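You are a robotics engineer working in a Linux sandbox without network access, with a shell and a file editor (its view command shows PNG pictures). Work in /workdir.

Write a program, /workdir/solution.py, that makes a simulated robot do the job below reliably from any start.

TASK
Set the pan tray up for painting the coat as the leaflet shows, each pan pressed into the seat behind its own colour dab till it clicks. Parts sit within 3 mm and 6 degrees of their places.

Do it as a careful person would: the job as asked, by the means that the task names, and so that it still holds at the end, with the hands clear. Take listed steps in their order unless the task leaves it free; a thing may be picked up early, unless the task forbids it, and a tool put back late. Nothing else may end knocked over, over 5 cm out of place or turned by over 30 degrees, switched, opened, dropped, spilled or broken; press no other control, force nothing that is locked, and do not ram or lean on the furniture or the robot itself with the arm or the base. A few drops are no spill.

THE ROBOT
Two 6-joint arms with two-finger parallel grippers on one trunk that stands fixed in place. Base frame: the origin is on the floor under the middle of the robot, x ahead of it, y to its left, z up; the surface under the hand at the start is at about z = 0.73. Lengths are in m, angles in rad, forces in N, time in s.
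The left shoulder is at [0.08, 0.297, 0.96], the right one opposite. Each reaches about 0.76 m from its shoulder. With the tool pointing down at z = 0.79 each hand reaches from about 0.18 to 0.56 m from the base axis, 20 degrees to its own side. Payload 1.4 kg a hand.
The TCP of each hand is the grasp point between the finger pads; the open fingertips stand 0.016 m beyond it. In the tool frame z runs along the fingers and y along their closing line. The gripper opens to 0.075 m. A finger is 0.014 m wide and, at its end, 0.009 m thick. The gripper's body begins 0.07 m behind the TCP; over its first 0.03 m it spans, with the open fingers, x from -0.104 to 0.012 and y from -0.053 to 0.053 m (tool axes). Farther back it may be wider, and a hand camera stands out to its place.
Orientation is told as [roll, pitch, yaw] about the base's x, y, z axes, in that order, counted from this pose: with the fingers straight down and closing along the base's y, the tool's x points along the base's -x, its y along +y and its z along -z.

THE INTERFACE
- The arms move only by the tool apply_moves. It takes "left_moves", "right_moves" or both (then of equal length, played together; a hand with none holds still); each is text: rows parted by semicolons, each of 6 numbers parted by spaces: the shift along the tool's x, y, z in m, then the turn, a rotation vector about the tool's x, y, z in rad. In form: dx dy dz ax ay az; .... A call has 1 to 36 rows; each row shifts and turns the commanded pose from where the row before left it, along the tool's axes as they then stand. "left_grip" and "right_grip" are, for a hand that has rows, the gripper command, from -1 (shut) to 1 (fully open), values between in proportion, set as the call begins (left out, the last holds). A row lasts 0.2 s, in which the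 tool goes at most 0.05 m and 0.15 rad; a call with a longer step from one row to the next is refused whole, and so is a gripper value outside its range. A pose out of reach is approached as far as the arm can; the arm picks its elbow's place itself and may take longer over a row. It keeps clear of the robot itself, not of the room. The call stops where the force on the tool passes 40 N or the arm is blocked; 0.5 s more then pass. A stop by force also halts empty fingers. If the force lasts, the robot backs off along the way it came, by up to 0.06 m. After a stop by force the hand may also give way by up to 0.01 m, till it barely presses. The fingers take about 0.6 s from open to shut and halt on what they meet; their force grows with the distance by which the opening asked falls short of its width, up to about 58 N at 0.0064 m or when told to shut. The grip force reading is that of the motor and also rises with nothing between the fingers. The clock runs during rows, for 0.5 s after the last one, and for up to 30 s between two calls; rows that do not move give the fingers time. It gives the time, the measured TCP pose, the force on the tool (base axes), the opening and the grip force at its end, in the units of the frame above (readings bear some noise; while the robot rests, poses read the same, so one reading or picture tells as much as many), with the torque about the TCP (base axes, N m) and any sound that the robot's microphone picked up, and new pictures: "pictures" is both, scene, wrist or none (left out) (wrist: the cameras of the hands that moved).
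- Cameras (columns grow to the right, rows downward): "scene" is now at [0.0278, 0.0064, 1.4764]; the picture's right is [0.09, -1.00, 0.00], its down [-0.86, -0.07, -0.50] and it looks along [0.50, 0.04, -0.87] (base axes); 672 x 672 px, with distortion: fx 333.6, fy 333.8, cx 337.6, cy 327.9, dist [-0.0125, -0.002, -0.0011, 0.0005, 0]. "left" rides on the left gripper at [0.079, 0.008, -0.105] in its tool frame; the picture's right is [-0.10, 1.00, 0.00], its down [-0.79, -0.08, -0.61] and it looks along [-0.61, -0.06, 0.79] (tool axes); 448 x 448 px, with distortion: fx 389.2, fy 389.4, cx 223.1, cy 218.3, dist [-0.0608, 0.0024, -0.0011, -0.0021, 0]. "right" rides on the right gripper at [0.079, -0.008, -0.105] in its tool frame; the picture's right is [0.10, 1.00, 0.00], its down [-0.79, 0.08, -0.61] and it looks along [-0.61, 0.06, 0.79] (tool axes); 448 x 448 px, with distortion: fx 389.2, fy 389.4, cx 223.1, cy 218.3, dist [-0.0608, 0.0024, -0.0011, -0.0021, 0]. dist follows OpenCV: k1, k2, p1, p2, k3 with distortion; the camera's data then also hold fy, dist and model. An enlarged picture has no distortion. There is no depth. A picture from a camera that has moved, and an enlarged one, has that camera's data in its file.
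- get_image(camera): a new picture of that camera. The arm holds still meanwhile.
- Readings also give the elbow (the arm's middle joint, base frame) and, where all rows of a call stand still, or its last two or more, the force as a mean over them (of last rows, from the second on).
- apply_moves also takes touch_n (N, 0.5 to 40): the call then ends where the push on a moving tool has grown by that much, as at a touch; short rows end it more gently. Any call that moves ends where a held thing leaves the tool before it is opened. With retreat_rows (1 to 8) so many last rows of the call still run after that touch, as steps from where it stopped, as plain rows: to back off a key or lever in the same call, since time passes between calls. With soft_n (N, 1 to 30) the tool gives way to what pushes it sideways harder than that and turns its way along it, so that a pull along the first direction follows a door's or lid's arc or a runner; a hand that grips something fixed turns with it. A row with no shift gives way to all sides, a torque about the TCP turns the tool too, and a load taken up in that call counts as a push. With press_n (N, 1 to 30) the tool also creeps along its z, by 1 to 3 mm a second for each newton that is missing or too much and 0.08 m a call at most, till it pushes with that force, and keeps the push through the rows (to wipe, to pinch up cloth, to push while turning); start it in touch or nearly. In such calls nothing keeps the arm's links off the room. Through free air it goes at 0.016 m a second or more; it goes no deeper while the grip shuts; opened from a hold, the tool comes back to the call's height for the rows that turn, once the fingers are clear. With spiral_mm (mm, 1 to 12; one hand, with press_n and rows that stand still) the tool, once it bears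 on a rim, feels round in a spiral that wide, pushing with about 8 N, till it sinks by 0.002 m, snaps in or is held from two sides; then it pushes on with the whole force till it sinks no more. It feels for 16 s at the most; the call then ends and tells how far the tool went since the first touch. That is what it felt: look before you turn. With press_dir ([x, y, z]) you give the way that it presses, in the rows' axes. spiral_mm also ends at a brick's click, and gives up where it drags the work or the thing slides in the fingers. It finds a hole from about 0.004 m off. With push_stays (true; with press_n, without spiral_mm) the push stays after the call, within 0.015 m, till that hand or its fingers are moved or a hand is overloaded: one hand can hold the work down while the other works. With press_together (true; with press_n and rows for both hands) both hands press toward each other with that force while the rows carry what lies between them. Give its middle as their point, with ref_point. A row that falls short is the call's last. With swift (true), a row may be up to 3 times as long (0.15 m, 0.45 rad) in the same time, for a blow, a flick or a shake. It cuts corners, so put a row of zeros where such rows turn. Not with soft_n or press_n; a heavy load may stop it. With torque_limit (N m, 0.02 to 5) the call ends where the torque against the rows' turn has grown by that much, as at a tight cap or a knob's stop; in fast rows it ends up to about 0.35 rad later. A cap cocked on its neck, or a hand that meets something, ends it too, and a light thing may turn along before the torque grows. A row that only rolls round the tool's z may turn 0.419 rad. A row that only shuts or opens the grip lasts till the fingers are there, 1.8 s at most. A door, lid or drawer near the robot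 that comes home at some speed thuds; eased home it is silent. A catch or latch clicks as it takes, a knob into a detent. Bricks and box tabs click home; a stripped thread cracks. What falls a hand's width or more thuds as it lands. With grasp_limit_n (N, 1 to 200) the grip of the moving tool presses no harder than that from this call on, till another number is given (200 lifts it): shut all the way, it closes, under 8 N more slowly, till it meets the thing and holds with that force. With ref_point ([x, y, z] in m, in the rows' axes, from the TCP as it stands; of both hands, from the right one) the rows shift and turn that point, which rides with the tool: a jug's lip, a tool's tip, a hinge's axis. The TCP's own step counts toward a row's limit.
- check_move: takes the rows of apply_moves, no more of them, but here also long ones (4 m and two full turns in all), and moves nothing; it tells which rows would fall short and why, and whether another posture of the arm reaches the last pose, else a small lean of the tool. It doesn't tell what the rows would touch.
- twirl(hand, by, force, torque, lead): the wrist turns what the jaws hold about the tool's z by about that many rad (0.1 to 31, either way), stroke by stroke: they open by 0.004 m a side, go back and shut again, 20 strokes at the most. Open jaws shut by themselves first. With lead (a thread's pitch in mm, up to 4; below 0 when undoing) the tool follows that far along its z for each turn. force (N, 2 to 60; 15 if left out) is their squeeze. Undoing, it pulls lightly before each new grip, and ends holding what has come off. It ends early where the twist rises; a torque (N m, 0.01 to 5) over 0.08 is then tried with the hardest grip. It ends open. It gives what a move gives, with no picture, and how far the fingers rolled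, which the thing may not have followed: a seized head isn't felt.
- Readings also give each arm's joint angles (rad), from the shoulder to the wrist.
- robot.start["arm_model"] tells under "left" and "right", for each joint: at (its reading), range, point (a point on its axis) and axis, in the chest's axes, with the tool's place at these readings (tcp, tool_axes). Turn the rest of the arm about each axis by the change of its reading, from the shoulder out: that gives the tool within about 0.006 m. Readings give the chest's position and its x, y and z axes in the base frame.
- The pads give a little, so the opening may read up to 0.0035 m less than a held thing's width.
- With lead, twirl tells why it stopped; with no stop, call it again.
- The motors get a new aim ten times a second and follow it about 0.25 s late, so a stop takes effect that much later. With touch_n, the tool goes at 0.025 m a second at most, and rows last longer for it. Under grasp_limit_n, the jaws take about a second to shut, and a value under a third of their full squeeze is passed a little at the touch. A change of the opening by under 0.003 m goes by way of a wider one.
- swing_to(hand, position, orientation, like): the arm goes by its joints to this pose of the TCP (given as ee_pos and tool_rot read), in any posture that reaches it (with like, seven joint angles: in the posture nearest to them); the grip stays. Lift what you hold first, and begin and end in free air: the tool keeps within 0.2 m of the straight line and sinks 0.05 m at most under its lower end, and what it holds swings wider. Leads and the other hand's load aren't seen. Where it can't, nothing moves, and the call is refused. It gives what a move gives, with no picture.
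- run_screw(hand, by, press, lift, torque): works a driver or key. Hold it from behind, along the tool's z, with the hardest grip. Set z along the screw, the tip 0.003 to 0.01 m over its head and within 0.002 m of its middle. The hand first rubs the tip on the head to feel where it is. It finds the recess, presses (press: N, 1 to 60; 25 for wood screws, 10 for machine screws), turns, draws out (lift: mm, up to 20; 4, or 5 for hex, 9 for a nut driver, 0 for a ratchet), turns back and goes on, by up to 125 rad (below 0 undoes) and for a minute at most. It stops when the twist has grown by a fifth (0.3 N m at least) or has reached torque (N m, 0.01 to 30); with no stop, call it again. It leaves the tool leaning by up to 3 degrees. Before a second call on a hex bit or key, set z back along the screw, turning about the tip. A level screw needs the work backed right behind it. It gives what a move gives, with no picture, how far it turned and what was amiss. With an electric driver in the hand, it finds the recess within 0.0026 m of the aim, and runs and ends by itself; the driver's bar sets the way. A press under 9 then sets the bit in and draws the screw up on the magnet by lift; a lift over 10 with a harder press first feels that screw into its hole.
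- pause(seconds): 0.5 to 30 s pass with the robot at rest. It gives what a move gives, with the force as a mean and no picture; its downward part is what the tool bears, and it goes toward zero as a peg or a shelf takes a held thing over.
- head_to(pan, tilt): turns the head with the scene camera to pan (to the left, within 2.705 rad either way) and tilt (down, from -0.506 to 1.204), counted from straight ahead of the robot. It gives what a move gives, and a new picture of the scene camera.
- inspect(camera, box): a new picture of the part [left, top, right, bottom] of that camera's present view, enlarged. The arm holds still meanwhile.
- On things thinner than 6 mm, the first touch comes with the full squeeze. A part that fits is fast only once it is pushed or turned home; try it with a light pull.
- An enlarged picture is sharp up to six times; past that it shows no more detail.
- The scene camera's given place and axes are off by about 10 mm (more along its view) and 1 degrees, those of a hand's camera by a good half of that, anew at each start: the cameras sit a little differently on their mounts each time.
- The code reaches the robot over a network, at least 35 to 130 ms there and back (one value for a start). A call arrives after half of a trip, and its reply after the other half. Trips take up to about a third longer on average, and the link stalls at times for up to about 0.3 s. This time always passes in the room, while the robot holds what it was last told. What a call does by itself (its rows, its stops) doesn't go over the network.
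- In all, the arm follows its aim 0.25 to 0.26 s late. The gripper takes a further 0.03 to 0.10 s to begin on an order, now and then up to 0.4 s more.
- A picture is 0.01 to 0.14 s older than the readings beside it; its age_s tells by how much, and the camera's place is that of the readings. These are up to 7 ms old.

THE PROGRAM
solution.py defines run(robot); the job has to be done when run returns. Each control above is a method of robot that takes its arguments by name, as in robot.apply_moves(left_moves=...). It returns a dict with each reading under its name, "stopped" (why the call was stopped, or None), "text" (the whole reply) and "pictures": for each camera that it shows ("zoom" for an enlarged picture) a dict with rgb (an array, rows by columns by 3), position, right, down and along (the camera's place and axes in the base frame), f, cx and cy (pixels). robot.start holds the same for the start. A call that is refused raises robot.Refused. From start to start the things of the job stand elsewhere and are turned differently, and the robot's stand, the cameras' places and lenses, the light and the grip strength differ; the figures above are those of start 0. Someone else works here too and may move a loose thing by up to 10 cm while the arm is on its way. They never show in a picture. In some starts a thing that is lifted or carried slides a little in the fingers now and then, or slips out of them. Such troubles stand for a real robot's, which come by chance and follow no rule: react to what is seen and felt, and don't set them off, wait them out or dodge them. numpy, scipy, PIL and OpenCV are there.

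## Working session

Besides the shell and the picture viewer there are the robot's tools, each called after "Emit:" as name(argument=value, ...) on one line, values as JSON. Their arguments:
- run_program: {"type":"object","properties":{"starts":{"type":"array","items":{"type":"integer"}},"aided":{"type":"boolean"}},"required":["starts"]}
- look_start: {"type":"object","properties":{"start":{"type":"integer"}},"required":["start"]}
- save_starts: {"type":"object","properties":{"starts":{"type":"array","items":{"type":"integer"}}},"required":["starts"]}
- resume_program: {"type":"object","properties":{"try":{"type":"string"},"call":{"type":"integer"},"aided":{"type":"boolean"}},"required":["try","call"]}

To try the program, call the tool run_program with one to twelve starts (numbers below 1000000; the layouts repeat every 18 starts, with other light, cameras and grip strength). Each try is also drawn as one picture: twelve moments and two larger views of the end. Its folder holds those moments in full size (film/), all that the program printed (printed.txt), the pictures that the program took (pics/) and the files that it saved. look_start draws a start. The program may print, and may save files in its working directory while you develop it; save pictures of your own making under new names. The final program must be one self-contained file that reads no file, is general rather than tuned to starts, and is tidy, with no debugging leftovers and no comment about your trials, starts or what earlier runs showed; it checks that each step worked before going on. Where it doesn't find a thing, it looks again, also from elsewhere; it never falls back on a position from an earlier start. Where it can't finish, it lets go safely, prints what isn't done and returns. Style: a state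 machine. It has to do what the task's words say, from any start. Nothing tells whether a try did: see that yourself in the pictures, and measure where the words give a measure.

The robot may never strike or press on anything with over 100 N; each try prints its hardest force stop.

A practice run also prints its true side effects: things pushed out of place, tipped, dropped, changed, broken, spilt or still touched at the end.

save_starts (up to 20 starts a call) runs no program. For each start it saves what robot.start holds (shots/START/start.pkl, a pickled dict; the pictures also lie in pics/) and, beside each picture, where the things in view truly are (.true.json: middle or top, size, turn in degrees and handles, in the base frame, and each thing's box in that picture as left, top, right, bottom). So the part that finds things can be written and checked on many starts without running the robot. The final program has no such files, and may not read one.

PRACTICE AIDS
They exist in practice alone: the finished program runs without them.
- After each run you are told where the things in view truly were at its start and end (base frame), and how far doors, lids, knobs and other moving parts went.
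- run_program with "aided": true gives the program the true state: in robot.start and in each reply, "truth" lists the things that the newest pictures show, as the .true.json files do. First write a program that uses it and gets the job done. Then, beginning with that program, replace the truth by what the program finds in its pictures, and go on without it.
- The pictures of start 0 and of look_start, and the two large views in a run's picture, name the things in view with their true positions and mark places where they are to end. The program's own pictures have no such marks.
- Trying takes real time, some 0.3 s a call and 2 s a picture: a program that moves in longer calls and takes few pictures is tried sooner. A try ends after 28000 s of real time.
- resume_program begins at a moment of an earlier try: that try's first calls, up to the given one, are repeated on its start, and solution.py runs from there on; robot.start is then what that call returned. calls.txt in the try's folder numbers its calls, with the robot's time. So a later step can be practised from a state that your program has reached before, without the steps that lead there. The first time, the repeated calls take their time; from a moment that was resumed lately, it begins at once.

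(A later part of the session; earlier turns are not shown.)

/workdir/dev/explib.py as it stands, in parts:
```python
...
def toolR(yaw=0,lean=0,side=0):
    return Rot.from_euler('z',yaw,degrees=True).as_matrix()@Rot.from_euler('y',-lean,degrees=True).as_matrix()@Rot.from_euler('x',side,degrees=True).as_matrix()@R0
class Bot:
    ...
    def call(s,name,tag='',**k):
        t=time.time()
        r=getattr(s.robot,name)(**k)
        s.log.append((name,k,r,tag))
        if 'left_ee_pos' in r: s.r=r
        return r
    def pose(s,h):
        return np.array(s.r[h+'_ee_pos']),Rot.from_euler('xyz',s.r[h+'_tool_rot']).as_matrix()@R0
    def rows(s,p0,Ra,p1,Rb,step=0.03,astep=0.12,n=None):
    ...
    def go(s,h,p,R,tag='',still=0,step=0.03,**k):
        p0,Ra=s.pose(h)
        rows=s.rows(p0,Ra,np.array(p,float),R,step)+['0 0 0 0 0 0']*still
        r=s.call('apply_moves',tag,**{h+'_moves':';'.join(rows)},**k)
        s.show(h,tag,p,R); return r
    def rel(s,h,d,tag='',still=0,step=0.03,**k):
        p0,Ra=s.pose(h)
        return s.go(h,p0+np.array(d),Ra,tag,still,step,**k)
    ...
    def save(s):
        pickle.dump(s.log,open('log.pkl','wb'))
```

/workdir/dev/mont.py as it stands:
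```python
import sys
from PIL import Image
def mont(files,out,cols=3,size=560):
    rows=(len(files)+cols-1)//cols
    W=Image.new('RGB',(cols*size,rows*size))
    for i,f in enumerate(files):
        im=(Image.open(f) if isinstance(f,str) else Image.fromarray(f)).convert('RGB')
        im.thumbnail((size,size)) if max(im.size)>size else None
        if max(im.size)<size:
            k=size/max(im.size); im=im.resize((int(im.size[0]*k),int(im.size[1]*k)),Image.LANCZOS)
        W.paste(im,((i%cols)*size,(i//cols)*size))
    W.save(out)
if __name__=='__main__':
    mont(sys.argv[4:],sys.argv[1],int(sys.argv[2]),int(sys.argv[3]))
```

Emit:
run_program(starts=[9,10,11,12,13,14,15,16,17], aided=true)

```text
start 9: the program ran to its end; ended at 4 s after 4 calls; force stops 0; side effects: none; picture: runs/005_start9/film.png
truly, at the start (base frame, m): steel dipper middle [0.57, -0.277, 0.751], turned -136.0 degrees; mixing dish middle [0.514, -0.134, 0.747], turned -19.0 degrees; black brush rest middle [0.482, -0.264, 0.75], turned 12.0 degrees; blue sable brush middle [0.326, -0.172, 0.751], turned -180.0 degrees; yellow sable brush middle [0.386, -0.172, 0.751], turned -180.0 degrees; olive green pan middle [0.32, 0.385, 0.745], turned -90.0 degrees; ultramarine blue pan middle [0.32, 0.327, 0.745], turned -90.0 degrees; lemon yellow pan middle [0.32, 0.269, 0.745], turned -90.0 degrees; crimson red pan middle [0.395, 0.385, 0.745], turned -90.0 degrees; chestnut orange pan middle [0.395, 0.327, 0.745], turned -90.0 degrees; rose pink pan middle [0.41, 0.282, 0.745], turned 103.0 degrees; white pan middle [0.47, 0.385, 0.745], turned -90.0 degrees; black pan middle [0.484, 0.345, 0.745], turned 83.0 degrees; violet pan middle [0.47, 0.269, 0.745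], turned -90.0 degrees; umber brown pan middle [0.545, 0.385, 0.745], turned -90.0 degrees; pan tray middle [0.45, 0.08, 0.755], turned -90.0 degrees
truly, at the end (base frame, m): steel dipper middle [0.57, -0.277, 0.751], turned -136.0 degrees; steel dipper middle [0.654, -0.168, 0.745], turned -135.0 degrees; mixing dish middle [0.514, -0.134, 0.747], turned -19.0 degrees; black brush rest middle [0.482, -0.264, 0.75], turned 12.0 degrees; blue sable brush middle [0.326, -0.172, 0.751], turned -180.0 degrees; yellow sable brush middle [0.386, -0.172, 0.751], turned -180.0 degrees; olive green pan middle [0.32, 0.385, 0.745], turned -90.0 degrees; ultramarine blue pan middle [0.32, 0.327, 0.745], turned -90.0 degrees; lemon yellow pan middle [0.32, 0.269, 0.745], turned -90.0 degrees; crimson red pan middle [0.395, 0.385, 0.745], turned -90.0 degrees; chestnut orange pan middle [0.395, 0.327, 0.745], turned -90.0 degrees; rose pink pan middle [0.41, 0.282, 0.745], turned 103.0 degrees; white pan middle [0.47, 0.385, 0.745], turned -90.0 degrees; black pan middle [0.484, 0.345, 0.745], turned 83.0 degrees; violet pan middle [0.47, 0.269, 0.745], turned -90.0 degrees; umber brown pan middle [0.545, 0.385, 0.745], turned -90.0 degrees
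real 13.48228907585144

start 10: the program ran to its end; ended at 5 s after 4 calls; force stops 0; side effects: none; picture: runs/005_start10/film.png
truly, at the start (base frame, m): steel dipper middle [0.504, -0.439, 0.745], turned 32.0 degrees; steel dipper middle [0.674, -0.279, 0.75], turned 72.0 degrees; mixing dish middle [0.304, -0.248, 0.744], turned -92.0 degrees; blue sable brush middle [0.376, -0.272, 0.751], turned 180.0 degrees; yellow sable brush middle [0.436, -0.272, 0.751], turned 180.0 degrees; olive green pan middle [0.37, 0.285, 0.745], turned -90.0 degrees; ultramarine blue pan middle [0.37, 0.227, 0.745], turned -90.0 degrees; lemon yellow pan middle [0.37, 0.169, 0.745], turned -90.0 degrees; crimson red pan middle [0.445, 0.285, 0.745], turned -90.0 degrees; chestnut orange pan middle [0.431, 0.218, 0.745], turned 158.0 degrees; rose pink pan middle [0.445, 0.169, 0.745], turned -90.0 degrees; white pan middle [0.52, 0.285, 0.745], turned -90.0 degrees; black pan middle [0.52, 0.227, 0.745], turned -90.0 degrees; violet pan middle [0.531, 0.179, 0.745], turned -52.0 degrees; umber brown pan middle [0.613, 0.277, 0.745], turned 38.0 degrees; pan tray middle [0.5, -0.02, 0.755], turned -90.0 degrees
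truly, at the end (base frame, m): steel dipper middle [0.504, -0.439, 0.745], turned 32.0 degrees; steel dipper middle [0.674, -0.279, 0.75], turned 72.0 degrees; mixing dish middle [0.304, -0.248, 0.744], turned -92.0 degrees; black brush rest middle [0.739, -0.35, 0.742], turned 136.0 degrees; blue sable brush middle [0.376, -0.272, 0.751], turned 180.0 degrees; yellow sable brush middle [0.436, -0.272, 0.751], turned 180.0 degrees; olive green pan middle [0.37, 0.285, 0.745], turned -90.0 degrees; ultramarine blue pan middle [0.37, 0.227, 0.745], turned -90.0 degrees; lemon yellow pan middle [0.37, 0.169, 0.745], turned -90.0 degrees; crimson red pan middle [0.445, 0.285, 0.745], turned -90.0 degrees; chestnut orange pan middle [0.431, 0.218, 0.745], turned 158.0 degrees; rose pink pan middle [0.445, 0.169, 0.745], turned -90.0 degrees; white pan middle [0.52, 0.285, 0.745], turned -90.0 degrees; black pan middle [0.52, 0.227, 0.745], turned -90.0 degrees; violet pan middle [0.531, 0.179, 0.745], turned -52.0 degrees; umber brown pan middle [0.613, 0.277, 0.745], turned 38.0 degrees
real 10.082069396972656

start 11: the program ran to its end; ended at 5 s after 4 calls; force stops 0; side effects: none; picture: runs/005_start11/film.png
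truly, at the start (base frame, m): steel dipper middle [0.355, -0.067, 0.749], turned -158.0 degrees; steel dipper middle [0.356, -0.26, 0.749], turned -42.0 degrees; mixing dish middle [0.555, -0.174, 0.747], turned -150.0 degrees; blue sable brush middle [0.426, -0.222, 0.751], turned -180.0 degrees; yellow sable brush middle [0.486, -0.222, 0.751], turned -180.0 degrees; olive green pan middle [0.42, 0.335, 0.745], turned -90.0 degrees; ultramarine blue pan middle [0.415, 0.286, 0.745], turned 160.0 degrees; lemon yellow pan middle [0.402, 0.22, 0.745], turned 152.0 degrees; crimson red pan middle [0.495, 0.335, 0.745], turned -90.0 degrees; chestnut orange pan middle [0.495, 0.277, 0.745], turned -90.0 degrees; rose pink pan middle [0.495, 0.219, 0.745], turned -90.0 degrees; white pan middle [0.559, 0.355, 0.745], turned -104.0 degrees; black pan middle [0.57, 0.277, 0.745], turned -90.0 degrees; violet pan middle [0.558, 0.229, 0.745], turned -71.0 degrees; umber brown pan middle [0.645, 0.335, 0.745], turned -90.0 degrees; pan tray work mat middle [0.54, 0.03, 0.742], turned -90.0 degrees
truly, at the end (base frame, m): steel dipper middle [0.355, -0.067, 0.749], turned -158.0 degrees; steel dipper middle [0.356, -0.26, 0.749], turned -42.0 degrees; mixing dish middle [0.555, -0.174, 0.747], turned -150.0 degrees; black brush rest middle [0.604, -0.376, 0.742], turned 20.0 degrees; blue sable brush middle [0.426, -0.222, 0.751], turned -180.0 degrees; yellow sable brush middle [0.486, -0.222, 0.751], turned -180.0 degrees; olive green pan middle [0.42, 0.335, 0.745], turned -90.0 degrees; ultramarine blue pan middle [0.415, 0.286, 0.745], turned 160.0 degrees; lemon yellow pan middle [0.402, 0.22, 0.745], turned 152.0 degrees; crimson red pan middle [0.495, 0.335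, 0.745], turned -90.0 degrees; chestnut orange pan middle [0.495, 0.277, 0.745], turned -90.0 degrees; rose pink pan middle [0.495, 0.219, 0.745], turned -90.0 degrees; white pan middle [0.559, 0.355, 0.745], turned -104.0 degrees; black pan middle [0.57, 0.277, 0.745], turned -90.0 degrees; violet pan middle [0.558, 0.229, 0.745], turned -71.0 degrees; umber brown pan middle [0.645, 0.335, 0.745], turned -90.0 degrees
real 14.862940549850464

start 12: the program ran to its end; ended at 4 s after 4 calls; force stops 0; side effects: none; picture: runs/005_start12/film.png
truly, at the start (base frame, m): steel dipper middle [0.459, -0.219, 0.753], turned -73.0 degrees; mixing dish middle [0.389, -0.334, 0.744], turned 60.0 degrees; black brush rest middle [0.258, -0.35, 0.742], turned -137.0 degrees; blue sable brush middle [0.226, -0.222, 0.751], turned 180.0 degrees; yellow sable brush middle [0.286, -0.222, 0.751], turned 180.0 degrees; olive green pan middle [0.22, 0.335, 0.745], turned -90.0 degrees; ultramarine blue pan middle [0.22, 0.277, 0.745], turned -90.0 degrees; lemon yellow pan middle [0.22, 0.219, 0.745], turned -90.0 degrees; crimson red pan middle [0.295, 0.335, 0.745], turned -90.0 degrees; chestnut orange pan middle [0.295, 0.277, 0.745], turned -90.0 degrees; rose pink pan middle [0.276, 0.231, 0.745], turned 47.0 degrees; white pan middle [0.37, 0.335, 0.745], turned -90.0 degrees; black pan middle [0.37, 0.277, 0.745], turned -90.0 degrees; violet pan middle [0.37, 0.219, 0.745], turned -90.0 degrees; umber brown pan middle [0.427, 0.315, 0.745], turned 135.0 degrees; pan tray middle [0.35, 0.03, 0.755], turned -90.0 degrees
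truly, at the end (base frame, m): steel dipper middle [0.459, -0.219, 0.753], turned -73.0 degrees; steel dipper middle [0.525, -0.299, 0.749], turned -179.0 degrees; mixing dish middle [0.389, -0.334, 0.744], turned 60.0 degrees; black brush rest middle [0.258, -0.35, 0.742], turned -137.0 degrees; blue sable brush middle [0.226, -0.222, 0.751], turned 180.0 degrees; yellow sable brush middle [0.286, -0.222, 0.751], turned 180.0 degrees; olive green pan middle [0.22, 0.335, 0.745], turned -90.0 degrees; ultramarine blue pan middle [0.22, 0.277, 0.745], turned -90.0 degrees; lemon yellow pan middle [0.22, 0.219, 0.745], turned -90.0 degrees; crimson red pan middle [0.295, 0.335, 0.745], turned -90.0 degrees; chestnut orange pan middle [0.295, 0.277, 0.745], turned -90.0 degrees; rose pink pan middle [0.276, 0.231, 0.745], turned 47.0 degrees; white pan middle [0.37, 0.335, 0.745], turned -90.0 degrees; black pan middle [0.37, 0.277, 0.745], turned -90.0 degrees; violet pan middle [0.37, 0.219, 0.745], turned -90.0 degrees; umber brown pan middle [0.427, 0.315, 0.745], turned 135.0 degrees
real 16.18472719192505

start 13: the program ran to its end; ended at 4 s after 4 calls; force stops 0; side effects: none; picture: runs/005_start13/film.png
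truly, at the start (base frame, m): steel dipper middle [0.397, -0.154, 0.753], turned -24.0 degrees; steel dipper middle [0.209, -0.164, 0.75], turned -55.0 degrees; mixing dish middle [0.503, -0.32, 0.739], turned -2.0 degrees; black brush rest middle [0.39, -0.29, 0.747], turned 10.0 degrees; blue sable brush middle [0.276, -0.172, 0.751], turned 180.0 degrees; yellow sable brush middle [0.336, -0.172, 0.751], turned 180.0 degrees; olive green pan middle [0.27, 0.385, 0.745], turned -90.0 degrees; ultramarine blue pan middle [0.27, 0.327, 0.745], turned -90.0 degrees; lemon yellow pan middle [0.27, 0.269, 0.745], turned -90.0 degrees; crimson red pan middle [0.345, 0.385, 0.745], turned -90.0 degrees; chestnut orange pan middle [0.345, 0.327, 0.745], turned -90.0 degrees; rose pink pan middle [0.33, 0.267, 0.745], turned -99.0 degrees; white pan middle [0.42, 0.385, 0.745], turned -90.0 degrees; black pan middle [0.431, 0.327, 0.745], turned -159.0 degrees; violet pan middle [0.42, 0.269, 0.745], turned -90.0 degrees; umber brown pan middle [0.488, 0.392, 0.745], turned -138.0 degrees
truly, at the end (base frame, m): steel dipper middle [0.397, -0.154, 0.753], turned -24.0 degrees; steel dipper middle [0.209, -0.164, 0.75], turned -55.0 degrees; mixing dish middle [0.503, -0.32, 0.739], turned -2.0 degrees; black brush rest middle [0.39, -0.29, 0.747], turned 10.0 degrees; blue sable brush middle [0.276, -0.172, 0.751], turned 180.0 degrees; yellow sable brush middle [0.336, -0.172, 0.751], turned 180.0 degrees; olive green pan middle [0.27, 0.385, 0.745], turned -90.0 degrees; ultramarine blue pan middle [0.27, 0.327, 0.745], turned -90.0 degrees; lemon yellow pan middle [0.27, 0.269, 0.745], turned -90.0 degrees; crimson red pan middle [0.345, 0.385, 0.745], turned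 -90.0 degrees; chestnut orange pan middle [0.345, 0.327, 0.745], turned -90.0 degrees; rose pink pan middle [0.33, 0.267, 0.745], turned -99.0 degrees; white pan middle [0.42, 0.385, 0.745], turned -90.0 degrees; black pan middle [0.431, 0.327, 0.745], turned -159.0 degrees; violet pan middle [0.42, 0.269, 0.745], turned -90.0 degrees; umber brown pan middle [0.488, 0.392, 0.745], turned -138.0 degrees
real 9.647223711013794

start 14: the program ran to its end; ended at 5 s after 4 calls; force stops 0; side effects: none; picture: runs/005_start14/film.png
truly, at the start (base frame, m): steel dipper middle [0.368, -0.314, 0.745], turned 19.0 degrees; mixing dish middle [0.275, 0.055, 0.747], turned -51.0 degrees; black brush rest middle [0.574, -0.169, 0.75], turned -24.0 degrees; blue sable brush middle [0.326, -0.172, 0.751], turned 180.0 degrees; yellow sable brush middle [0.386, -0.172, 0.751], turned 180.0 degrees; olive green pan middle [0.32, 0.385, 0.745], turned -90.0 degrees; ultramarine blue pan middle [0.32, 0.327, 0.745], turned -90.0 degrees; lemon yellow pan middle [0.32, 0.269, 0.745], turned -90.0 degrees; crimson red pan middle [0.395, 0.385, 0.745], turned -90.0 degrees; chestnut orange pan middle [0.395, 0.327, 0.745], turned -90.0 degrees; rose pink pan middle [0.395, 0.269, 0.745], turned -90.0 degrees; white pan middle [0.47, 0.385, 0.745], turned -90.0 degrees; black pan middle [0.47, 0.327, 0.745], turned -90.0 degrees; violet pan middle [0.47, 0.269, 0.745], turned -90.0 degrees; pan tray middle [0.45, 0.08, 0.755], turned -90.0 degrees; pan tray work mat middle [0.44, 0.08, 0.742], turned -90.0 degrees
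truly, at the end (base frame, m): steel dipper middle [0.368, -0.314, 0.745], turned 19.0 degrees; steel dipper middle [0.686, -0.198, 0.745], turned -43.0 degrees; mixing dish middle [0.275, 0.055, 0.747], turned -51.0 degrees; black brush rest middle [0.574, -0.169, 0.75], turned -24.0 degrees; blue sable brush middle [0.326, -0.172, 0.751], turned 180.0 degrees; yellow sable brush middle [0.386, -0.172, 0.751], turned 180.0 degrees; olive green pan middle [0.32, 0.385, 0.745], turned -90.0 degrees; ultramarine blue pan middle [0.32, 0.327, 0.745], turned -90.0 degrees; lemon yellow pan middle [0.32, 0.269, 0.745], turned -90.0 degrees; crimson red pan middle [0.395, 0.385, 0.745], turned -90.0 degrees; chestnut orange pan middle [0.395, 0.327, 0.745], turned -90.0 degrees; rose pink pan middle [0.395, 0.269, 0.745], turned -90.0 degrees; white pan middle [0.47, 0.385, 0.745], turned -90.0 degrees; black pan middle [0.47, 0.327, 0.745], turned -90.0 degrees; violet pan middle [0.47, 0.269, 0.745], turned -90.0 degrees; umber brown pan middle [0.545, 0.385, 0.745], turned -90.0 degrees
real 15.71933913230896

start 15: the program ran to its end; ended at 4 s after 4 calls; force stops 0; side effects: none; picture: runs/005_start15/film.png
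truly, at the start (base frame, m): steel dipper middle [0.546, -0.403, 0.745], turned -112.0 degrees; mixing dish middle [0.608, -0.202, 0.747], turned -81.0 degrees; black brush rest middle [0.397, -0.095, 0.75], turned 64.0 degrees; blue sable brush middle [0.426, -0.222, 0.751], turned -180.0 degrees; yellow sable brush middle [0.486, -0.222, 0.751], turned -180.0 degrees; olive green pan middle [0.42, 0.335, 0.745], turned -90.0 degrees; ultramarine blue pan middle [0.42, 0.277, 0.745], turned -90.0 degrees; lemon yellow pan middle [0.417, 0.207, 0.745], turned 53.0 degrees; crimson red pan middle [0.495, 0.335, 0.745], turned -90.0 degrees; chestnut orange pan middle [0.475, 0.275, 0.745], turned 52.0 degrees; rose pink pan middle [0.495, 0.219, 0.745], turned -90.0 degrees; white pan middle [0.551, 0.335, 0.745], turned -148.0 degrees; black pan middle [0.57, 0.277, 0.745], turned -90.0 degrees; violet pan middle [0.57, 0.219, 0.745], turned -90.0 degrees; umber brown pan middle [0.645, 0.335, 0.745], turned -90.0 degrees; pan tray work mat middle [0.54, 0.03, 0.742], turned -90.0 degrees
truly, at the end (base frame, m): steel dipper middle [0.722, -0.326, 0.75], turned -17.0 degrees; steel dipper middle [0.546, -0.403, 0.745], turned -112.0 degrees; mixing dish middle [0.608, -0.202, 0.747], turned -81.0 degrees; black brush rest middle [0.397, -0.095, 0.75], turned 64.0 degrees; blue sable brush middle [0.426, -0.222, 0.751], turned -180.0 degrees; yellow sable brush middle [0.486, -0.222, 0.751], turned -180.0 degrees; olive green pan middle [0.42, 0.335, 0.745], turned -90.0 degrees; ultramarine blue pan middle [0.42, 0.277, 0.745], turned -90.0 degrees; lemon yellow pan middle [0.417, 0.207, 0.745], turned 53.0 degrees; crimson red pan middle [0.495, 0.335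, 0.745], turned -90.0 degrees; chestnut orange pan middle [0.475, 0.275, 0.745], turned 52.0 degrees; rose pink pan middle [0.495, 0.219, 0.745], turned -90.0 degrees; white pan middle [0.551, 0.335, 0.745], turned -148.0 degrees; black pan middle [0.57, 0.277, 0.745], turned -90.0 degrees; violet pan middle [0.57, 0.219, 0.745], turned -90.0 degrees; umber brown pan middle [0.645, 0.335, 0.745], turned -90.0 degrees
real 8.697041511535645

start 16: the program ran to its end; ended at 5 s after 4 calls; force stops 0; side effects: none; picture: runs/005_start16/film.png
truly, at the start (base frame, m): steel dipper middle [0.383, -0.444, 0.745], turned -27.0 degrees; mixing dish middle [0.265, -0.057, 0.746], turned -23.0 degrees; black brush rest middle [0.552, -0.455, 0.742], turned -148.0 degrees; blue sable brush middle [0.326, -0.272, 0.751], turned 180.0 degrees; yellow sable brush middle [0.386, -0.272, 0.751], turned 180.0 degrees; olive green pan middle [0.32, 0.285, 0.745], turned -90.0 degrees; ultramarine blue pan middle [0.32, 0.227, 0.745], turned -90.0 degrees; lemon yellow pan middle [0.32, 0.169, 0.745], turned -90.0 degrees; crimson red pan middle [0.395, 0.285, 0.745], turned -90.0 degrees; chestnut orange pan middle [0.412, 0.223, 0.745], turned -159.0 degrees; rose pink pan middle [0.395, 0.169, 0.745], turned -90.0 degrees; white pan middle [0.47, 0.285, 0.745], turned -90.0 degrees; black pan middle [0.482, 0.223, 0.745], turned -167.0 degrees; violet pan middle [0.47, 0.169, 0.745], turned -90.0 degrees; umber brown pan middle [0.545, 0.285, 0.745], turned -90.0 degrees; pan tray middle [0.45, -0.02, 0.755], turned -90.0 degrees
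truly, at the end (base frame, m): steel dipper middle [0.494, -0.216, 0.753], turned -74.0 degrees; steel dipper middle [0.383, -0.444, 0.745], turned -27.0 degrees; mixing dish middle [0.265, -0.057, 0.746], turned -23.0 degrees; black brush rest middle [0.552, -0.455, 0.742], turned -148.0 degrees; blue sable brush middle [0.326, -0.272, 0.751], turned 180.0 degrees; yellow sable brush middle [0.386, -0.272, 0.751], turned 180.0 degrees; olive green pan middle [0.32, 0.285, 0.745], turned -90.0 degrees; ultramarine blue pan middle [0.32, 0.227, 0.745], turned -90.0 degrees; lemon yellow pan middle [0.32, 0.169, 0.745], turned -90.0 degrees; crimson red pan middle [0.395, 0.285, 0.745], turned -90.0 degrees; chestnut orange pan middle [0.412, 0.223, 0.745], turned -159.0 degrees; rose pink pan middle [0.395, 0.169, 0.745], turned -90.0 degrees; white pan middle [0.47, 0.285, 0.745], turned -90.0 degrees; black pan middle [0.482, 0.223, 0.745], turned -167.0 degrees; violet pan middle [0.47, 0.169, 0.745], turned -90.0 degrees; umber brown pan middle [0.545, 0.285, 0.745], turned -90.0 degrees
real 9.30846643447876

start 17: the program ran to its end; ended at 4 s after 4 calls; force stops 0; side effects: none; picture: runs/005_start17/film.png
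truly, at the start (base frame, m): steel dipper middle [0.456, -0.363, 0.753], turned 106.0 degrees; steel dipper middle [0.527, -0.332, 0.753], turned -87.0 degrees; mixing dish middle [0.665, -0.317, 0.739], turned 133.0 degrees; black brush rest middle [0.328, -0.149, 0.75], turned -167.0 degrees; blue sable brush middle [0.326, -0.272, 0.751], turned -180.0 degrees; yellow sable brush middle [0.386, -0.272, 0.751], turned -180.0 degrees; olive green pan middle [0.301, 0.269, 0.745], turned 84.0 degrees; ultramarine blue pan middle [0.32, 0.227, 0.745], turned -90.0 degrees; lemon yellow pan middle [0.32, 0.169, 0.745], turned -90.0 degrees; crimson red pan middle [0.395, 0.285, 0.745], turned -90.0 degrees; chestnut orange pan middle [0.401, 0.214, 0.745], turned 104.0 degrees; rose pink pan middle [0.395, 0.169, 0.745], turned -90.0 degrees; white pan middle [0.47, 0.285, 0.745], turned -90.0 degrees; black pan middle [0.47, 0.227, 0.745], turned -90.0 degrees; violet pan middle [0.47, 0.169, 0.745], turned -90.0 degrees; umber brown pan middle [0.545, 0.285, 0.745], turned -90.0 degrees
truly, at the end (base frame, m): steel dipper middle [0.456, -0.363, 0.753], turned 106.0 degrees; steel dipper middle [0.527, -0.332, 0.753], turned -87.0 degrees; mixing dish middle [0.665, -0.317, 0.739], turned 133.0 degrees; black brush rest middle [0.328, -0.149, 0.75], turned -167.0 degrees; blue sable brush middle [0.326, -0.272, 0.751], turned -180.0 degrees; yellow sable brush middle [0.386, -0.272, 0.751], turned -180.0 degrees; olive green pan middle [0.301, 0.269, 0.745], turned 84.0 degrees; ultramarine blue pan middle [0.32, 0.227, 0.745], turned -90.0 degrees; lemon yellow pan middle [0.32, 0.169, 0.745], turned -90.0 degrees; crimson red pan middle [0.395, 0.285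, 0.745], turned -90.0 degrees; chestnut orange pan middle [0.401, 0.214, 0.745], turned 104.0 degrees; rose pink pan middle [0.395, 0.169, 0.745], turned -90.0 degrees; white pan middle [0.47, 0.285, 0.745], turned -90.0 degrees; black pan middle [0.47, 0.227, 0.745], turned -90.0 degrees; violet pan middle [0.47, 0.169, 0.745], turned -90.0 degrees; umber brown pan middle [0.545, 0.285, 0.745], turned -90.0 degrees
real 8.403593301773071
```

```bash
cd /workdir/dev; python3 - <<'EOF'
import pickle,glob,numpy as np,json
from mont import mont
T={}
for s in range(18):
    d=glob.glob(f'../runs/00[45]_start{s}')[0]
    log=pickle.load(open(d+'/log.pkl','rb'))
    tr={}
    for e in log:
        for t in e[2].get('truth',[]): tr[(t['name'],tuple(t['centre']))]=t
    T[s]=list(tr.values())
    print(s,'; '.join(f"{t['name'].split()[-1]} {t['centre']} y{t['yaw']:.0f} t{t['tilt']} d={np.hypot(t['centre'][0]-.06,t['centre'][1]+.3):.3f}" for t in tr.values() if t['name'].split()[-1] in('dipper','dish','rest') and (t['centre'][0]>0.6 or t['centre'][0]<0.27)))
print([t for t in T[1] if 'mat' in t['name']])
json.dump(T,open('truth.json','w'))
mont([pickle.load(open(glob.glob(f'../runs/00[45]_start{s}')[0]+'/log.pkl','rb'))[i][2]['pictures'][c]['rgb'] for s in (5,12) for i,c in ((2,'scene'),(3,'zoom'),(4,'zoom'))],'/tmp/a.png',3,600)
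EOF
```

```text
0 dipper [0.706, -0.298, 0.745] y-108 t0 d=0.646
1 rest [0.685, -0.03, 0.75] y156 t0 d=0.681; dipper [0.751, -0.311, 0.745] y-162 t0 d=0.691
2 rest [0.727, -0.168, 0.742] y-85 t0 d=0.680; dipper [0.614, -0.197, 0.753] y-90 t0 d=0.563
3 dipper [0.633, -0.122, 0.753] y88 t0 d=0.600; dipper [0.702, -0.243, 0.753] y-10 t0 d=0.645
4 dipper [0.691, -0.317, 0.753] y-177 t0 d=0.631
5 dipper [0.767, -0.236, 0.745] y2 t0 d=0.710; rest [0.681, -0.29, 0.746] y-173 t10 d=0.621
6 dipper [0.607, -0.123, 0.753] y18 t0 d=0.575
7 
8 
9 dipper [0.654, -0.168, 0.745] y-135 t0 d=0.608
10 dipper [0.674, -0.279, 0.75] y72 t17 d=0.614; rest [0.739, -0.35, 0.742] y136 t0 d=0.681
11 rest [0.604, -0.376, 0.742] y20 t0 d=0.549
12 rest [0.258, -0.35, 0.742] y-137 t0 d=0.204
13 dipper [0.209, -0.164, 0.75] y-55 t20 d=0.202
14 dipper [0.686, -0.198, 0.745] y-43 t0 d=0.634
15 dish [0.608, -0.202, 0.747] y-81 t0 d=0.557; dipper [0.722, -0.326, 0.75] y-17 t18 d=0.663
16 dish [0.265, -0.057, 0.746] y-23 t18 d=0.318
17 dish [0.665, -0.317, 0.739] y133 t0 d=0.605
[{'name': 'pan tray work mat', 'centre': [0.54, 0.03, 0.742], 'size': [0.7, 0.34, 0.024], 'yaw': -90.0, 'tilt': 0, 'foot_top_z': [0.73, 0.754]}]
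```

View /tmp/a.png

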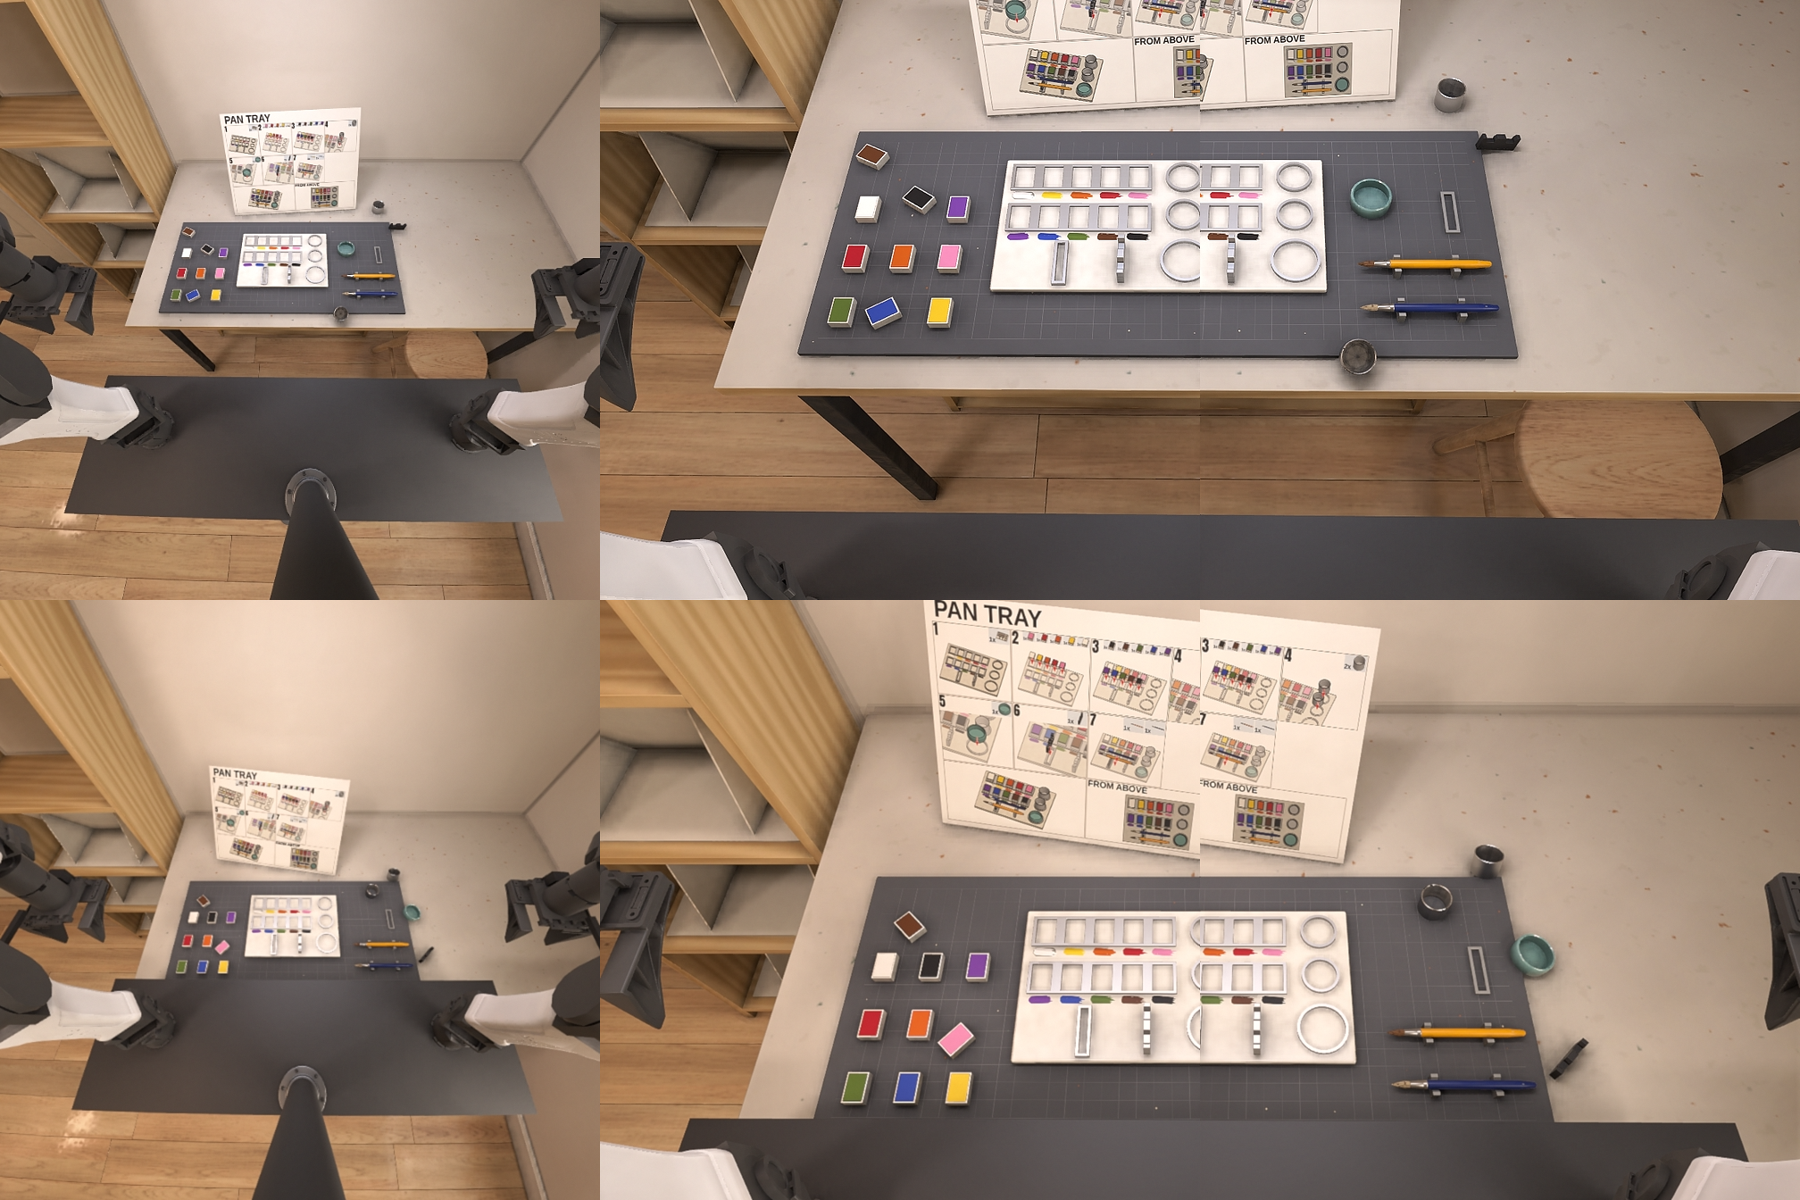

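```bash
cd /workdir/dev && cat > e3.py <<'EOF'
def run(robot):
    b=Bot(robot)
    t0=time.time()
    def zoom(h,box=(112,70,336,294)): b.call('inspect','zoom',camera=h,box=list(box))
    b.go('right',[0.30,-0.30,0.90],toolR(),'park')
    # reach near the plate
    p0,Ra=b.pose('right')
    for p,R in (([0.22,-0.3,0.76],toolR(0)),([0.25,-0.3,0.76],toolR(0)),([0.28,-0.3,0.76],toolR(0)),([0.22,-0.3,0.76],toolR(90)),([0.20,-0.16,0.76],toolR(90)),([0.22,-0.3,0.76],toolR(0,25)),([0.22,-0.3,0.76],toolR(0,-20)),([0.22,-0.3,0.76],toolR(45)),([0.76,-0.24,0.76],toolR(5,54))):
        mid=np.array([p[0]+(0.1 if p[0]<0.5 else -0.1),p[1],p[2]])
        print(p,b.call('check_move',right_moves=';'.join(b.rows(p0,Ra,mid,R,n=8)+b.rows(mid,R,np.array(p),R,n=20)))['text'][:600])
    b.go('right',[0.45,-0.22,0.80],toolR(0,15),'dipper',pictures='wrist');zoom('right')
    b.go('right',[0.51,-0.164,0.80],toolR(10,15),'dish',pictures='wrist');zoom('right')
    b.go('right',[0.37,-0.22,0.82],toolR(80,10),'brush',pictures='wrist')
    b.go('right',[0.36,-0.22,0.86],toolR(0,0),'brush',pictures='wrist')
    b.go('right',[0.28,-0.06,0.80],toolR(50,20),'rest',pictures='wrist');zoom('right')
    b.go('right',[0.28,-0.05,0.80],toolR(100,10),'rest',pictures='wrist');zoom('right')
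    b.go('right',[0.36,-0.01,0.81],toolR(90,30),'fixedrest',pictures='wrist');zoom('right')
    b.go('right',[0.25,-0.40,0.92],toolR(),'park')
    b.go('left',[0.39,0.219,0.79],toolR(0,15),'pan',pictures='wrist');zoom('left')
    b.go('left',[0.385,0.13,0.80],toolR(0,0),'over',left_grip=-1)
    for lean,x in ((0,0.395),(20,0.39),(35,0.385)):
        b.go('left',[x,0.13,0.785],toolR(0,lean),'over',pictures='wrist')
        r=b.rel('left',[0,0,-0.04],'touch',step=0.003,touch_n=5,pictures='wrist');print(r['text'][:400])
        b.rel('left',[0,0,0],'still',still=2,pictures='wrist')
        b.rel('left',[0,0,0.03],'up')
    b.go('left',[0.39,-0.03,0.83],toolR(0,10),'over')
    b.go('left',[0.392,-0.07,0.79],toolR(0,10),'over')
    b.rel('left',[0,0,-0.04],'touch',step=0.003,touch_n=5,pictures='both')
    b.rel('left',[0,0,0.0015],'up')
    r=b.rel('left',[-0.05,0,0],'pull',step=0.003,touch_n=15,pictures='both');print(r['text'][:400])
    b.rel('left',[0.005,0,0.05],'up')
    b.go('left',[0.25,0.40,0.92],toolR(),'park',pictures='scene')
    print('real',time.time()-t0)
    b.save()
EOF
cat explib.py e3.py > ../solution.py
```

```text
(no output)
```

Emit:
run_program(starts=[0], aided=true)

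```text
start 0: the program ran to its end; ended at 62 s after 45 calls; force stops 0; side effects: none; picture: runs/006_start0/film.png
truly, at the start (base frame, m): steel dipper middle [0.466, -0.22, 0.753], turned 25.0 degrees; mixing dish middle [0.535, -0.164, 0.747], turned -10.0 degrees; black brush rest middle [0.279, -0.041, 0.75], turned -45.0 degrees; blue sable brush middle [0.326, -0.222, 0.751], turned -180.0 degrees; yellow sable brush middle [0.386, -0.222, 0.751], turned -180.0 degrees; olive green pan middle [0.32, 0.335, 0.745], turned -90.0 degrees; ultramarine blue pan middle [0.32, 0.277, 0.745], turned -90.0 degrees; lemon yellow pan middle [0.32, 0.219, 0.745], turned -90.0 degrees; crimson red pan middle [0.395, 0.335, 0.745], turned -90.0 degrees; chestnut orange pan middle [0.395, 0.277, 0.745], turned -90.0 degrees; rose pink pan middle [0.395, 0.219, 0.745], turned -90.0 degrees; white pan middle [0.47, 0.335, 0.745], turned -90.0 degrees; black pan middle [0.47, 0.277, 0.745], turned -90.0 degrees; violet pan middle [0.463, 0.201, 0.745], turned -112.0 degrees; umber brown pan middle [0.545, 0.335, 0.745], turned -90.0 degrees; pan tray middle [0.45, 0.03, 0.755], turned -90.0 degrees
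truly, at the end (base frame, m): steel dipper middle [0.706, -0.298, 0.745], turned -108.0 degrees; steel dipper middle [0.466, -0.22, 0.753], turned 25.0 degrees; mixing dish middle [0.535, -0.164, 0.747], turned -10.0 degrees; black brush rest middle [0.279, -0.041, 0.75], turned -45.0 degrees; blue sable brush middle [0.326, -0.222, 0.751], turned -180.0 degrees; yellow sable brush middle [0.386, -0.222, 0.751], turned -180.0 degrees; olive green pan middle [0.32, 0.335, 0.745], turned -90.0 degrees; ultramarine blue pan middle [0.32, 0.277, 0.745], turned -90.0 degrees; lemon yellow pan middle [0.32, 0.219, 0.745], turned -90.0 degrees; crimson red pan middle [0.395, 0.335, 0.745], turned -90.0 degrees; chestnut orange pan middle [0.395, 0.277, 0.745], turned -90.0 degrees; rose pink pan middle [0.395, 0.219, 0.745], turned -90.0 degrees; white pan middle [0.47, 0.335, 0.745], turned -90.0 degrees; black pan middle [0.47, 0.277, 0.745], turned -90.0 degrees; violet pan middle [0.463, 0.201, 0.745], turned -112.0 degrees; umber brown pan middle [0.545, 0.335, 0.745], turned -90.0 degrees
40.5 left [0.3913 0.1291 0.7912] err [-1.2  1.7 -3.4] [0.2 0.2 0.2] F=[1.0, -0.4, -1.1] w=0.0 st=None
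35 over t=41.7 left [0.3855 0.1295 0.7858] err [ 0.5 -0.5  0.8] [-0.1  0.1 -0.1] F=[2.0, -1.0, 0.3] w=0.0 st=None
36 touch t=44.8 left [0.3862 0.1283 0.7629] err [ 0.7 -1.2 17.1] [-0.1 -0.6  0. ] F=[-2.0, 2.3, 1.4] w=0.0 st=stopped in row 12 (left hand): the force on the tool changed by as much as was asked; the commanded pose now lies on the row's line, as far along as the tool got
time_s: 44.8
left_ee_pos: [0.3862, 0.1283, 0.7629]
left_tool_rot: [-0.005, -0.619, 0.002]
left_contact_force: [-2.0, 2.3, 1.4]
left_ft_torque: [-0.09, -0.03, -0.1]
left_width: 0.0
left_finger_force: 44.5
left_joint angles: [0.571, 0.459, 0.0, 2.332, -0.192, 1.887, 0.482]
left_elbow: [0.1728, 0.2253, 1.1953]
right_ee_pos: [0.2535, -0.3982, 0.9206]
right_tool_rot: [0.002, -0.003, 0.002]
right_contac
37 still t=46.1 left [0.3863 0.1285 0.7631] err [0.1 0.2 0.2] [-0.1 -0.1 -0.1] F=[0.0, -0.5, 0.2] w=0.0 st=None
38 up t=47.1 left [0.3846 0.1289 0.7897] err [-1.7  0.4 -3.4] [ 0.2  0.4 -0.1] F=[1.4, -0.5, -3.0] w=0.0 st=None
39 over t=49.0 left [ 0.3916 -0.0284  0.835 ] err [1.6 1.6 5. ] [ 0.4 -0.9  0.6] F=[-4.9, 3.9, 0.1] w=0.0 st=None
40 over t=50.3 left [ 0.3929 -0.071   0.7899] err [ 0.9 -1.  -0.1] [-0.1  0.3 -0. ] F=[-5.1, 5.8, 0.3] w=0.0 st=None
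41 touch t=51.6 left [ 0.3929 -0.0702  0.7873] err [ 0.   0.8 37.4] [0.1 0.1 0. ] F=[-0.3, 0.1, 1.1] w=0.0 st=stopped in row 3 (left hand): the force on the tool changed by as much as was asked; the commanded pose now lies on the row's line, as far along as the tool got
42 up t=52.5 left [ 0.3916 -0.0706  0.7873] err [-1.3 -0.4 -1.5] [0.1 0.1 0. ] F=[-1.0, 1.6, -0.6] w=0.0 st=None
43 pull t=56.6 left [ 0.3412 -0.0694  0.7846] err [-0.4  1.2 -2.7] [ 0.1  0.6 -0.1] F=[1.4, -1.3, -0.5] w=0.0 st=None
time_s: 56.6
left_ee_pos: [0.3412, -0.0694, 0.7846]
left_tool_rot: [0.004, -0.155, -0.002]
left_contact_force: [1.4, -1.3, -0.5]
left_ft_torque: [-0.01, 0.01, -0.03]
left_width: 0.0
left_finger_force: 45.0
left_joint angles: [0.892, 0.932, 0.0, 1.234, 0.878, 1.693, 0.883]
left_elbow: [0.2051, 0.1191, 1.1194]
right_ee_pos: [0.2535, -0.3983, 0.9206]
right_tool_rot: [0.002, -0.003, 0.002]
right_conta
44 up t=57.7 left [ 0.3445 -0.0702  0.835 ] err [-1.7 -0.8  0.4] [-0.2  0.   0.1] F=[-3.4, 5.1, -1.6] w=0.0 st=None
45 park t=61.8 left [0.2529 0.4019 0.922 ] err [2.9 1.9 2. ] [ 0.3 -1.  -0.2] F=[-2.2, -1.3, -1.3] w=0.0 st=None
real 99.43626093864441
```

```bash
cd /workdir; d=$(ls -d runs/* | tail -1); grep -v '^left_\|^right_' $d/printed.txt | cut -c1-420; cd dev; python3 - <<'EOF'
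import pickle,glob
from mont import mont
log=pickle.load(open(sorted(glob.glob('../runs/*'))[-1]+'/log.pkl','rb'))
mont([e[2]['pictures']['zoom']['rgb'] for e in log if e[3]=='zoom'],'/tmp/a.png',3,500)
print([t for t in log[-1][2]['truth'] if 'tray' in t['name']])
EOF
```

```text
1 park t=2.6 right [ 0.2986 -0.2996  0.9008] err [-1.4  0.4  0.8] [-0.  -0.3 -0.1] F=[2.0, 1.8, 1.5] w=0.075 st=None
[0.22, -0.3, 0.76] every row is in reach
[0.25, -0.3, 0.76] every row is in reach
[0.28, -0.3, 0.76] every row is in reach
[0.22, -0.3, 0.76] right hand would fall short: row 28 (row 28: the arm would meet the robot's body; short by 0.007 m and 0.0 rad; no clear posture reaches the last pose from here; it does with the tool turned by [-0.192, 0.192, 0.0] rad about the base axes)
[0.2, -0.16, 0.76] right hand would fall short: row 24, 25, 26, 27, 28 (row 24: the arm would meet the robot's body; short by 0.008 m and 0.0 rad; no clear posture reaches the last pose from here)
[0.22, -0.3, 0.76] right hand would fall short: row 11, 12, 13, 14, 15, 16, 17, 18, 19, 20, 21, 22, 23, 24, 25, 26, 27, 28 (row 11: the arm would meet the robot's body; short by 0.003 m and 0.0 rad; no clear posture reaches the last pose from here; it does with the tool turned by [0.0, 0.524, 0.0] rad about the base axes)
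[0.22, -0.3, 0.76] every row is in reach
[0.22, -0.3, 0.76] every row is in reach
[0.76, -0.24, 0.76] every row is in reach
11 dipper t=6.1 right [ 0.4468 -0.2218  0.8007] err [-3.2 -1.8  0.7] [0.2 0.8 0.2] F=[-4.5, -1.5, 0.6] w=0.075 st=None
13 dish t=7.5 right [ 0.5129 -0.1638  0.7995] err [ 2.9  0.2 -0.5] [-0.2 -0.7 -0.3] F=[-7.4, -3.0, 0.5] w=0.075 st=None
15 brush t=10.6 right [ 0.373  -0.2196  0.8184] err [ 3.   0.4 -1.6] [-0.4  0.1 -0. ] F=[2.7, -0.2, -1.1] w=0.075 st=None
16 brush t=13.7 right [ 0.3593 -0.2182  0.8611] err [-0.7  1.8  1.1] [ 0.6 -0.1  0.6] F=[2.3, 0.5, 0.3] w=0.075 st=None
17 rest t=15.9 right [ 0.2783 -0.0611  0.7995] err [-1.7 -1.1 -0.5] [ 0.1  0.1 -0.5] F=[0.7, 0.9, 1.1] w=0.075 st=None
19 rest t=18.4 right [ 0.2821 -0.0509  0.801 ] err [ 2.1 -0.9  1. ] [-0.3  0.1 -0.5] F=[-3.3, -3.4, 0.2] w=0.075 st=None
21 fixedrest t=20.1 right [ 0.357  -0.0102  0.8095] err [-3.  -0.2 -0.5] [-0.2 -0.1  0.6] F=[-1.8, -1.8, 0.3] w=0.075 st=None
23 park t=23.8 right [ 0.2525 -0.398   0.9206] err [2.5 2.  0.6] [ 0.2  0.1 -0. ] F=[-2.4, 0.1, -0.5] w=0.075 st=None
24 pan t=25.8 left [0.3897 0.2193 0.7921] err [-0.3  0.3  2.1] [-0.5 -0.1 -0. ] F=[3.4, -1.2, -0.7] w=0.0751 st=None
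26 over t=27.8 left [0.3855 0.1304 0.7984] err [ 0.5  0.4 -1.6] [ 0.7 -0.1  0.1] F=[-1.7, 1.1, 1.0] w=0.0 st=None
27 over t=28.7 left [0.3924 0.1285 0.7851] err [-2.6 -1.5  0.1] [ 0.2  0.5 -0.3] F=[-3.5, 1.1, -0.2] w=0.0 st=None
28 touch t=31.2 left [0.3949 0.128  0.7655] err [ 2.5 -0.5 20.4] [-0.1 -0.4 -0.1] F=[0.4, 0.4, 0.9] w=0.0 st=stopped in row 9 (left hand): the force on the tool changed by as much as was asked; the commanded pose now lies on the row's line, as far along as the tool got
time_s: 31.2
29 still t=32.5 left [0.395  0.1283 0.7654] err [ 0.1  0.3 -0.1] [0. 0. 0.] F=[2.2, 0.2, -0.2] w=0.0 st=None
30 up t=33.6 left [0.3925 0.1302 0.7906] err [-2.5  1.9 -4.8] [-0.1  0.6  0.2] F=[-3.3, 2.2, -0.1] w=0.0 st=None
31 over t=35.1 left [0.3921 0.1286 0.7876] err [ 2.1 -1.4  2.6] [-0.4  0.  -0.3] F=[5.0, -2.5, -1.9] w=0.0 st=None
32 touch t=38.1 left [0.3925 0.1274 0.7647] err [ 0.4 -1.2 17.1] [-0.2 -0.2 -0.1] F=[0.6, 0.2, -0.2] w=0.0 st=stopped in row 12 (left hand): the force on the tool changed by as much as was asked; the commanded pose now lies on the row's line, as far along as the tool got
time_s: 38.1
33 still t=39.4 left [0.3925 0.1274 0.7646] err [ 0.   0.  -0.1] [0. 0. 0.] F=[0.2, 0.0, 0.6] w=0.0 st=None
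34 up t=40.5 left [0.3913 0.1291 0.7912] err [-1.2  1.7 -3.4] [0.2 0.2 0.2] F=[1.0, -0.4, -1.1] w=0.0 st=None
35 over t=41.7 left [0.3855 0.1295 0.7858] err [ 0.5 -0.5  0.8] [-0.1  0.1 -0.1] F=[2.0, -1.0, 0.3] w=0.0 st=None
36 touch t=44.8 left [0.3862 0.1283 0.7629] err [ 0.7 -1.2 17.1] [-0.1 -0.6  0. ] F=[-2.0, 2.3, 1.4] w=0.0 st=stopped in row 12 (left hand): the force on the tool changed by as much as was asked; the commanded pose now lies on the row's line, as far along as the tool got
time_s: 44.8
37 still t=46.1 left [0.3863 0.1285 0.7631] err [0.1 0.2 0.2] [-0.1 -0.1 -0.1] F=[0.0, -0.5, 0.2] w=0.0 st=None
38 up t=47.1 left [0.3846 0.1289 0.7897] err [-1.7  0.4 -3.4] [ 0.2  0.4 -0.1] F=[1.4, -0.5, -3.0] w=0.0 st=None
39 over t=49.0 left [ 0.3916 -0.0284  0.835 ] err [1.6 1.6 5. ] [ 0.4 -0.9  0.6] F=[-4.9, 3.9, 0.1] w=0.0 st=None
40 over t=50.3 left [ 0.3929 -0.071   0.7899] err [ 0.9 -1.  -0.1] [-0.1  0.3 -0. ] F=[-5.1, 5.8, 0.3] w=0.0 st=None
41 touch t=51.6 left [ 0.3929 -0.0702  0.7873] err [ 0.   0.8 37.4] [0.1 0.1 0. ] F=[-0.3, 0.1, 1.1] w=0.0 st=stopped in row 3 (left hand): the force on the tool changed by as much as was asked; the commanded pose now lies on the row's line, as far along as the tool got
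42 up t=52.5 left [ 0.3916 -0.0706  0.7873] err [-1.3 -0.4 -1.5] [0.1 0.1 0. ] F=[-1.0, 1.6, -0.6] w=0.0 st=None
43 pull t=56.6 left [ 0.3412 -0.0694  0.7846] err [-0.4  1.2 -2.7] [ 0.1  0.6 -0.1] F=[1.4, -1.3, -0.5] w=0.0 st=None
time_s: 56.6
44 up t=57.7 left [ 0.3445 -0.0702  0.835 ] err [-1.7 -0.8  0.4] [-0.2  0.   0.1] F=[-3.4, 5.1, -1.6] w=0.0 st=None
45 park t=61.8 left [0.2529 0.4019 0.922 ] err [2.9 1.9 2. ] [ 0.3 -1.  -0.2] F=[-2.2, -1.3, -1.3] w=0.0 st=None
real 99.43626093864441
[]
```

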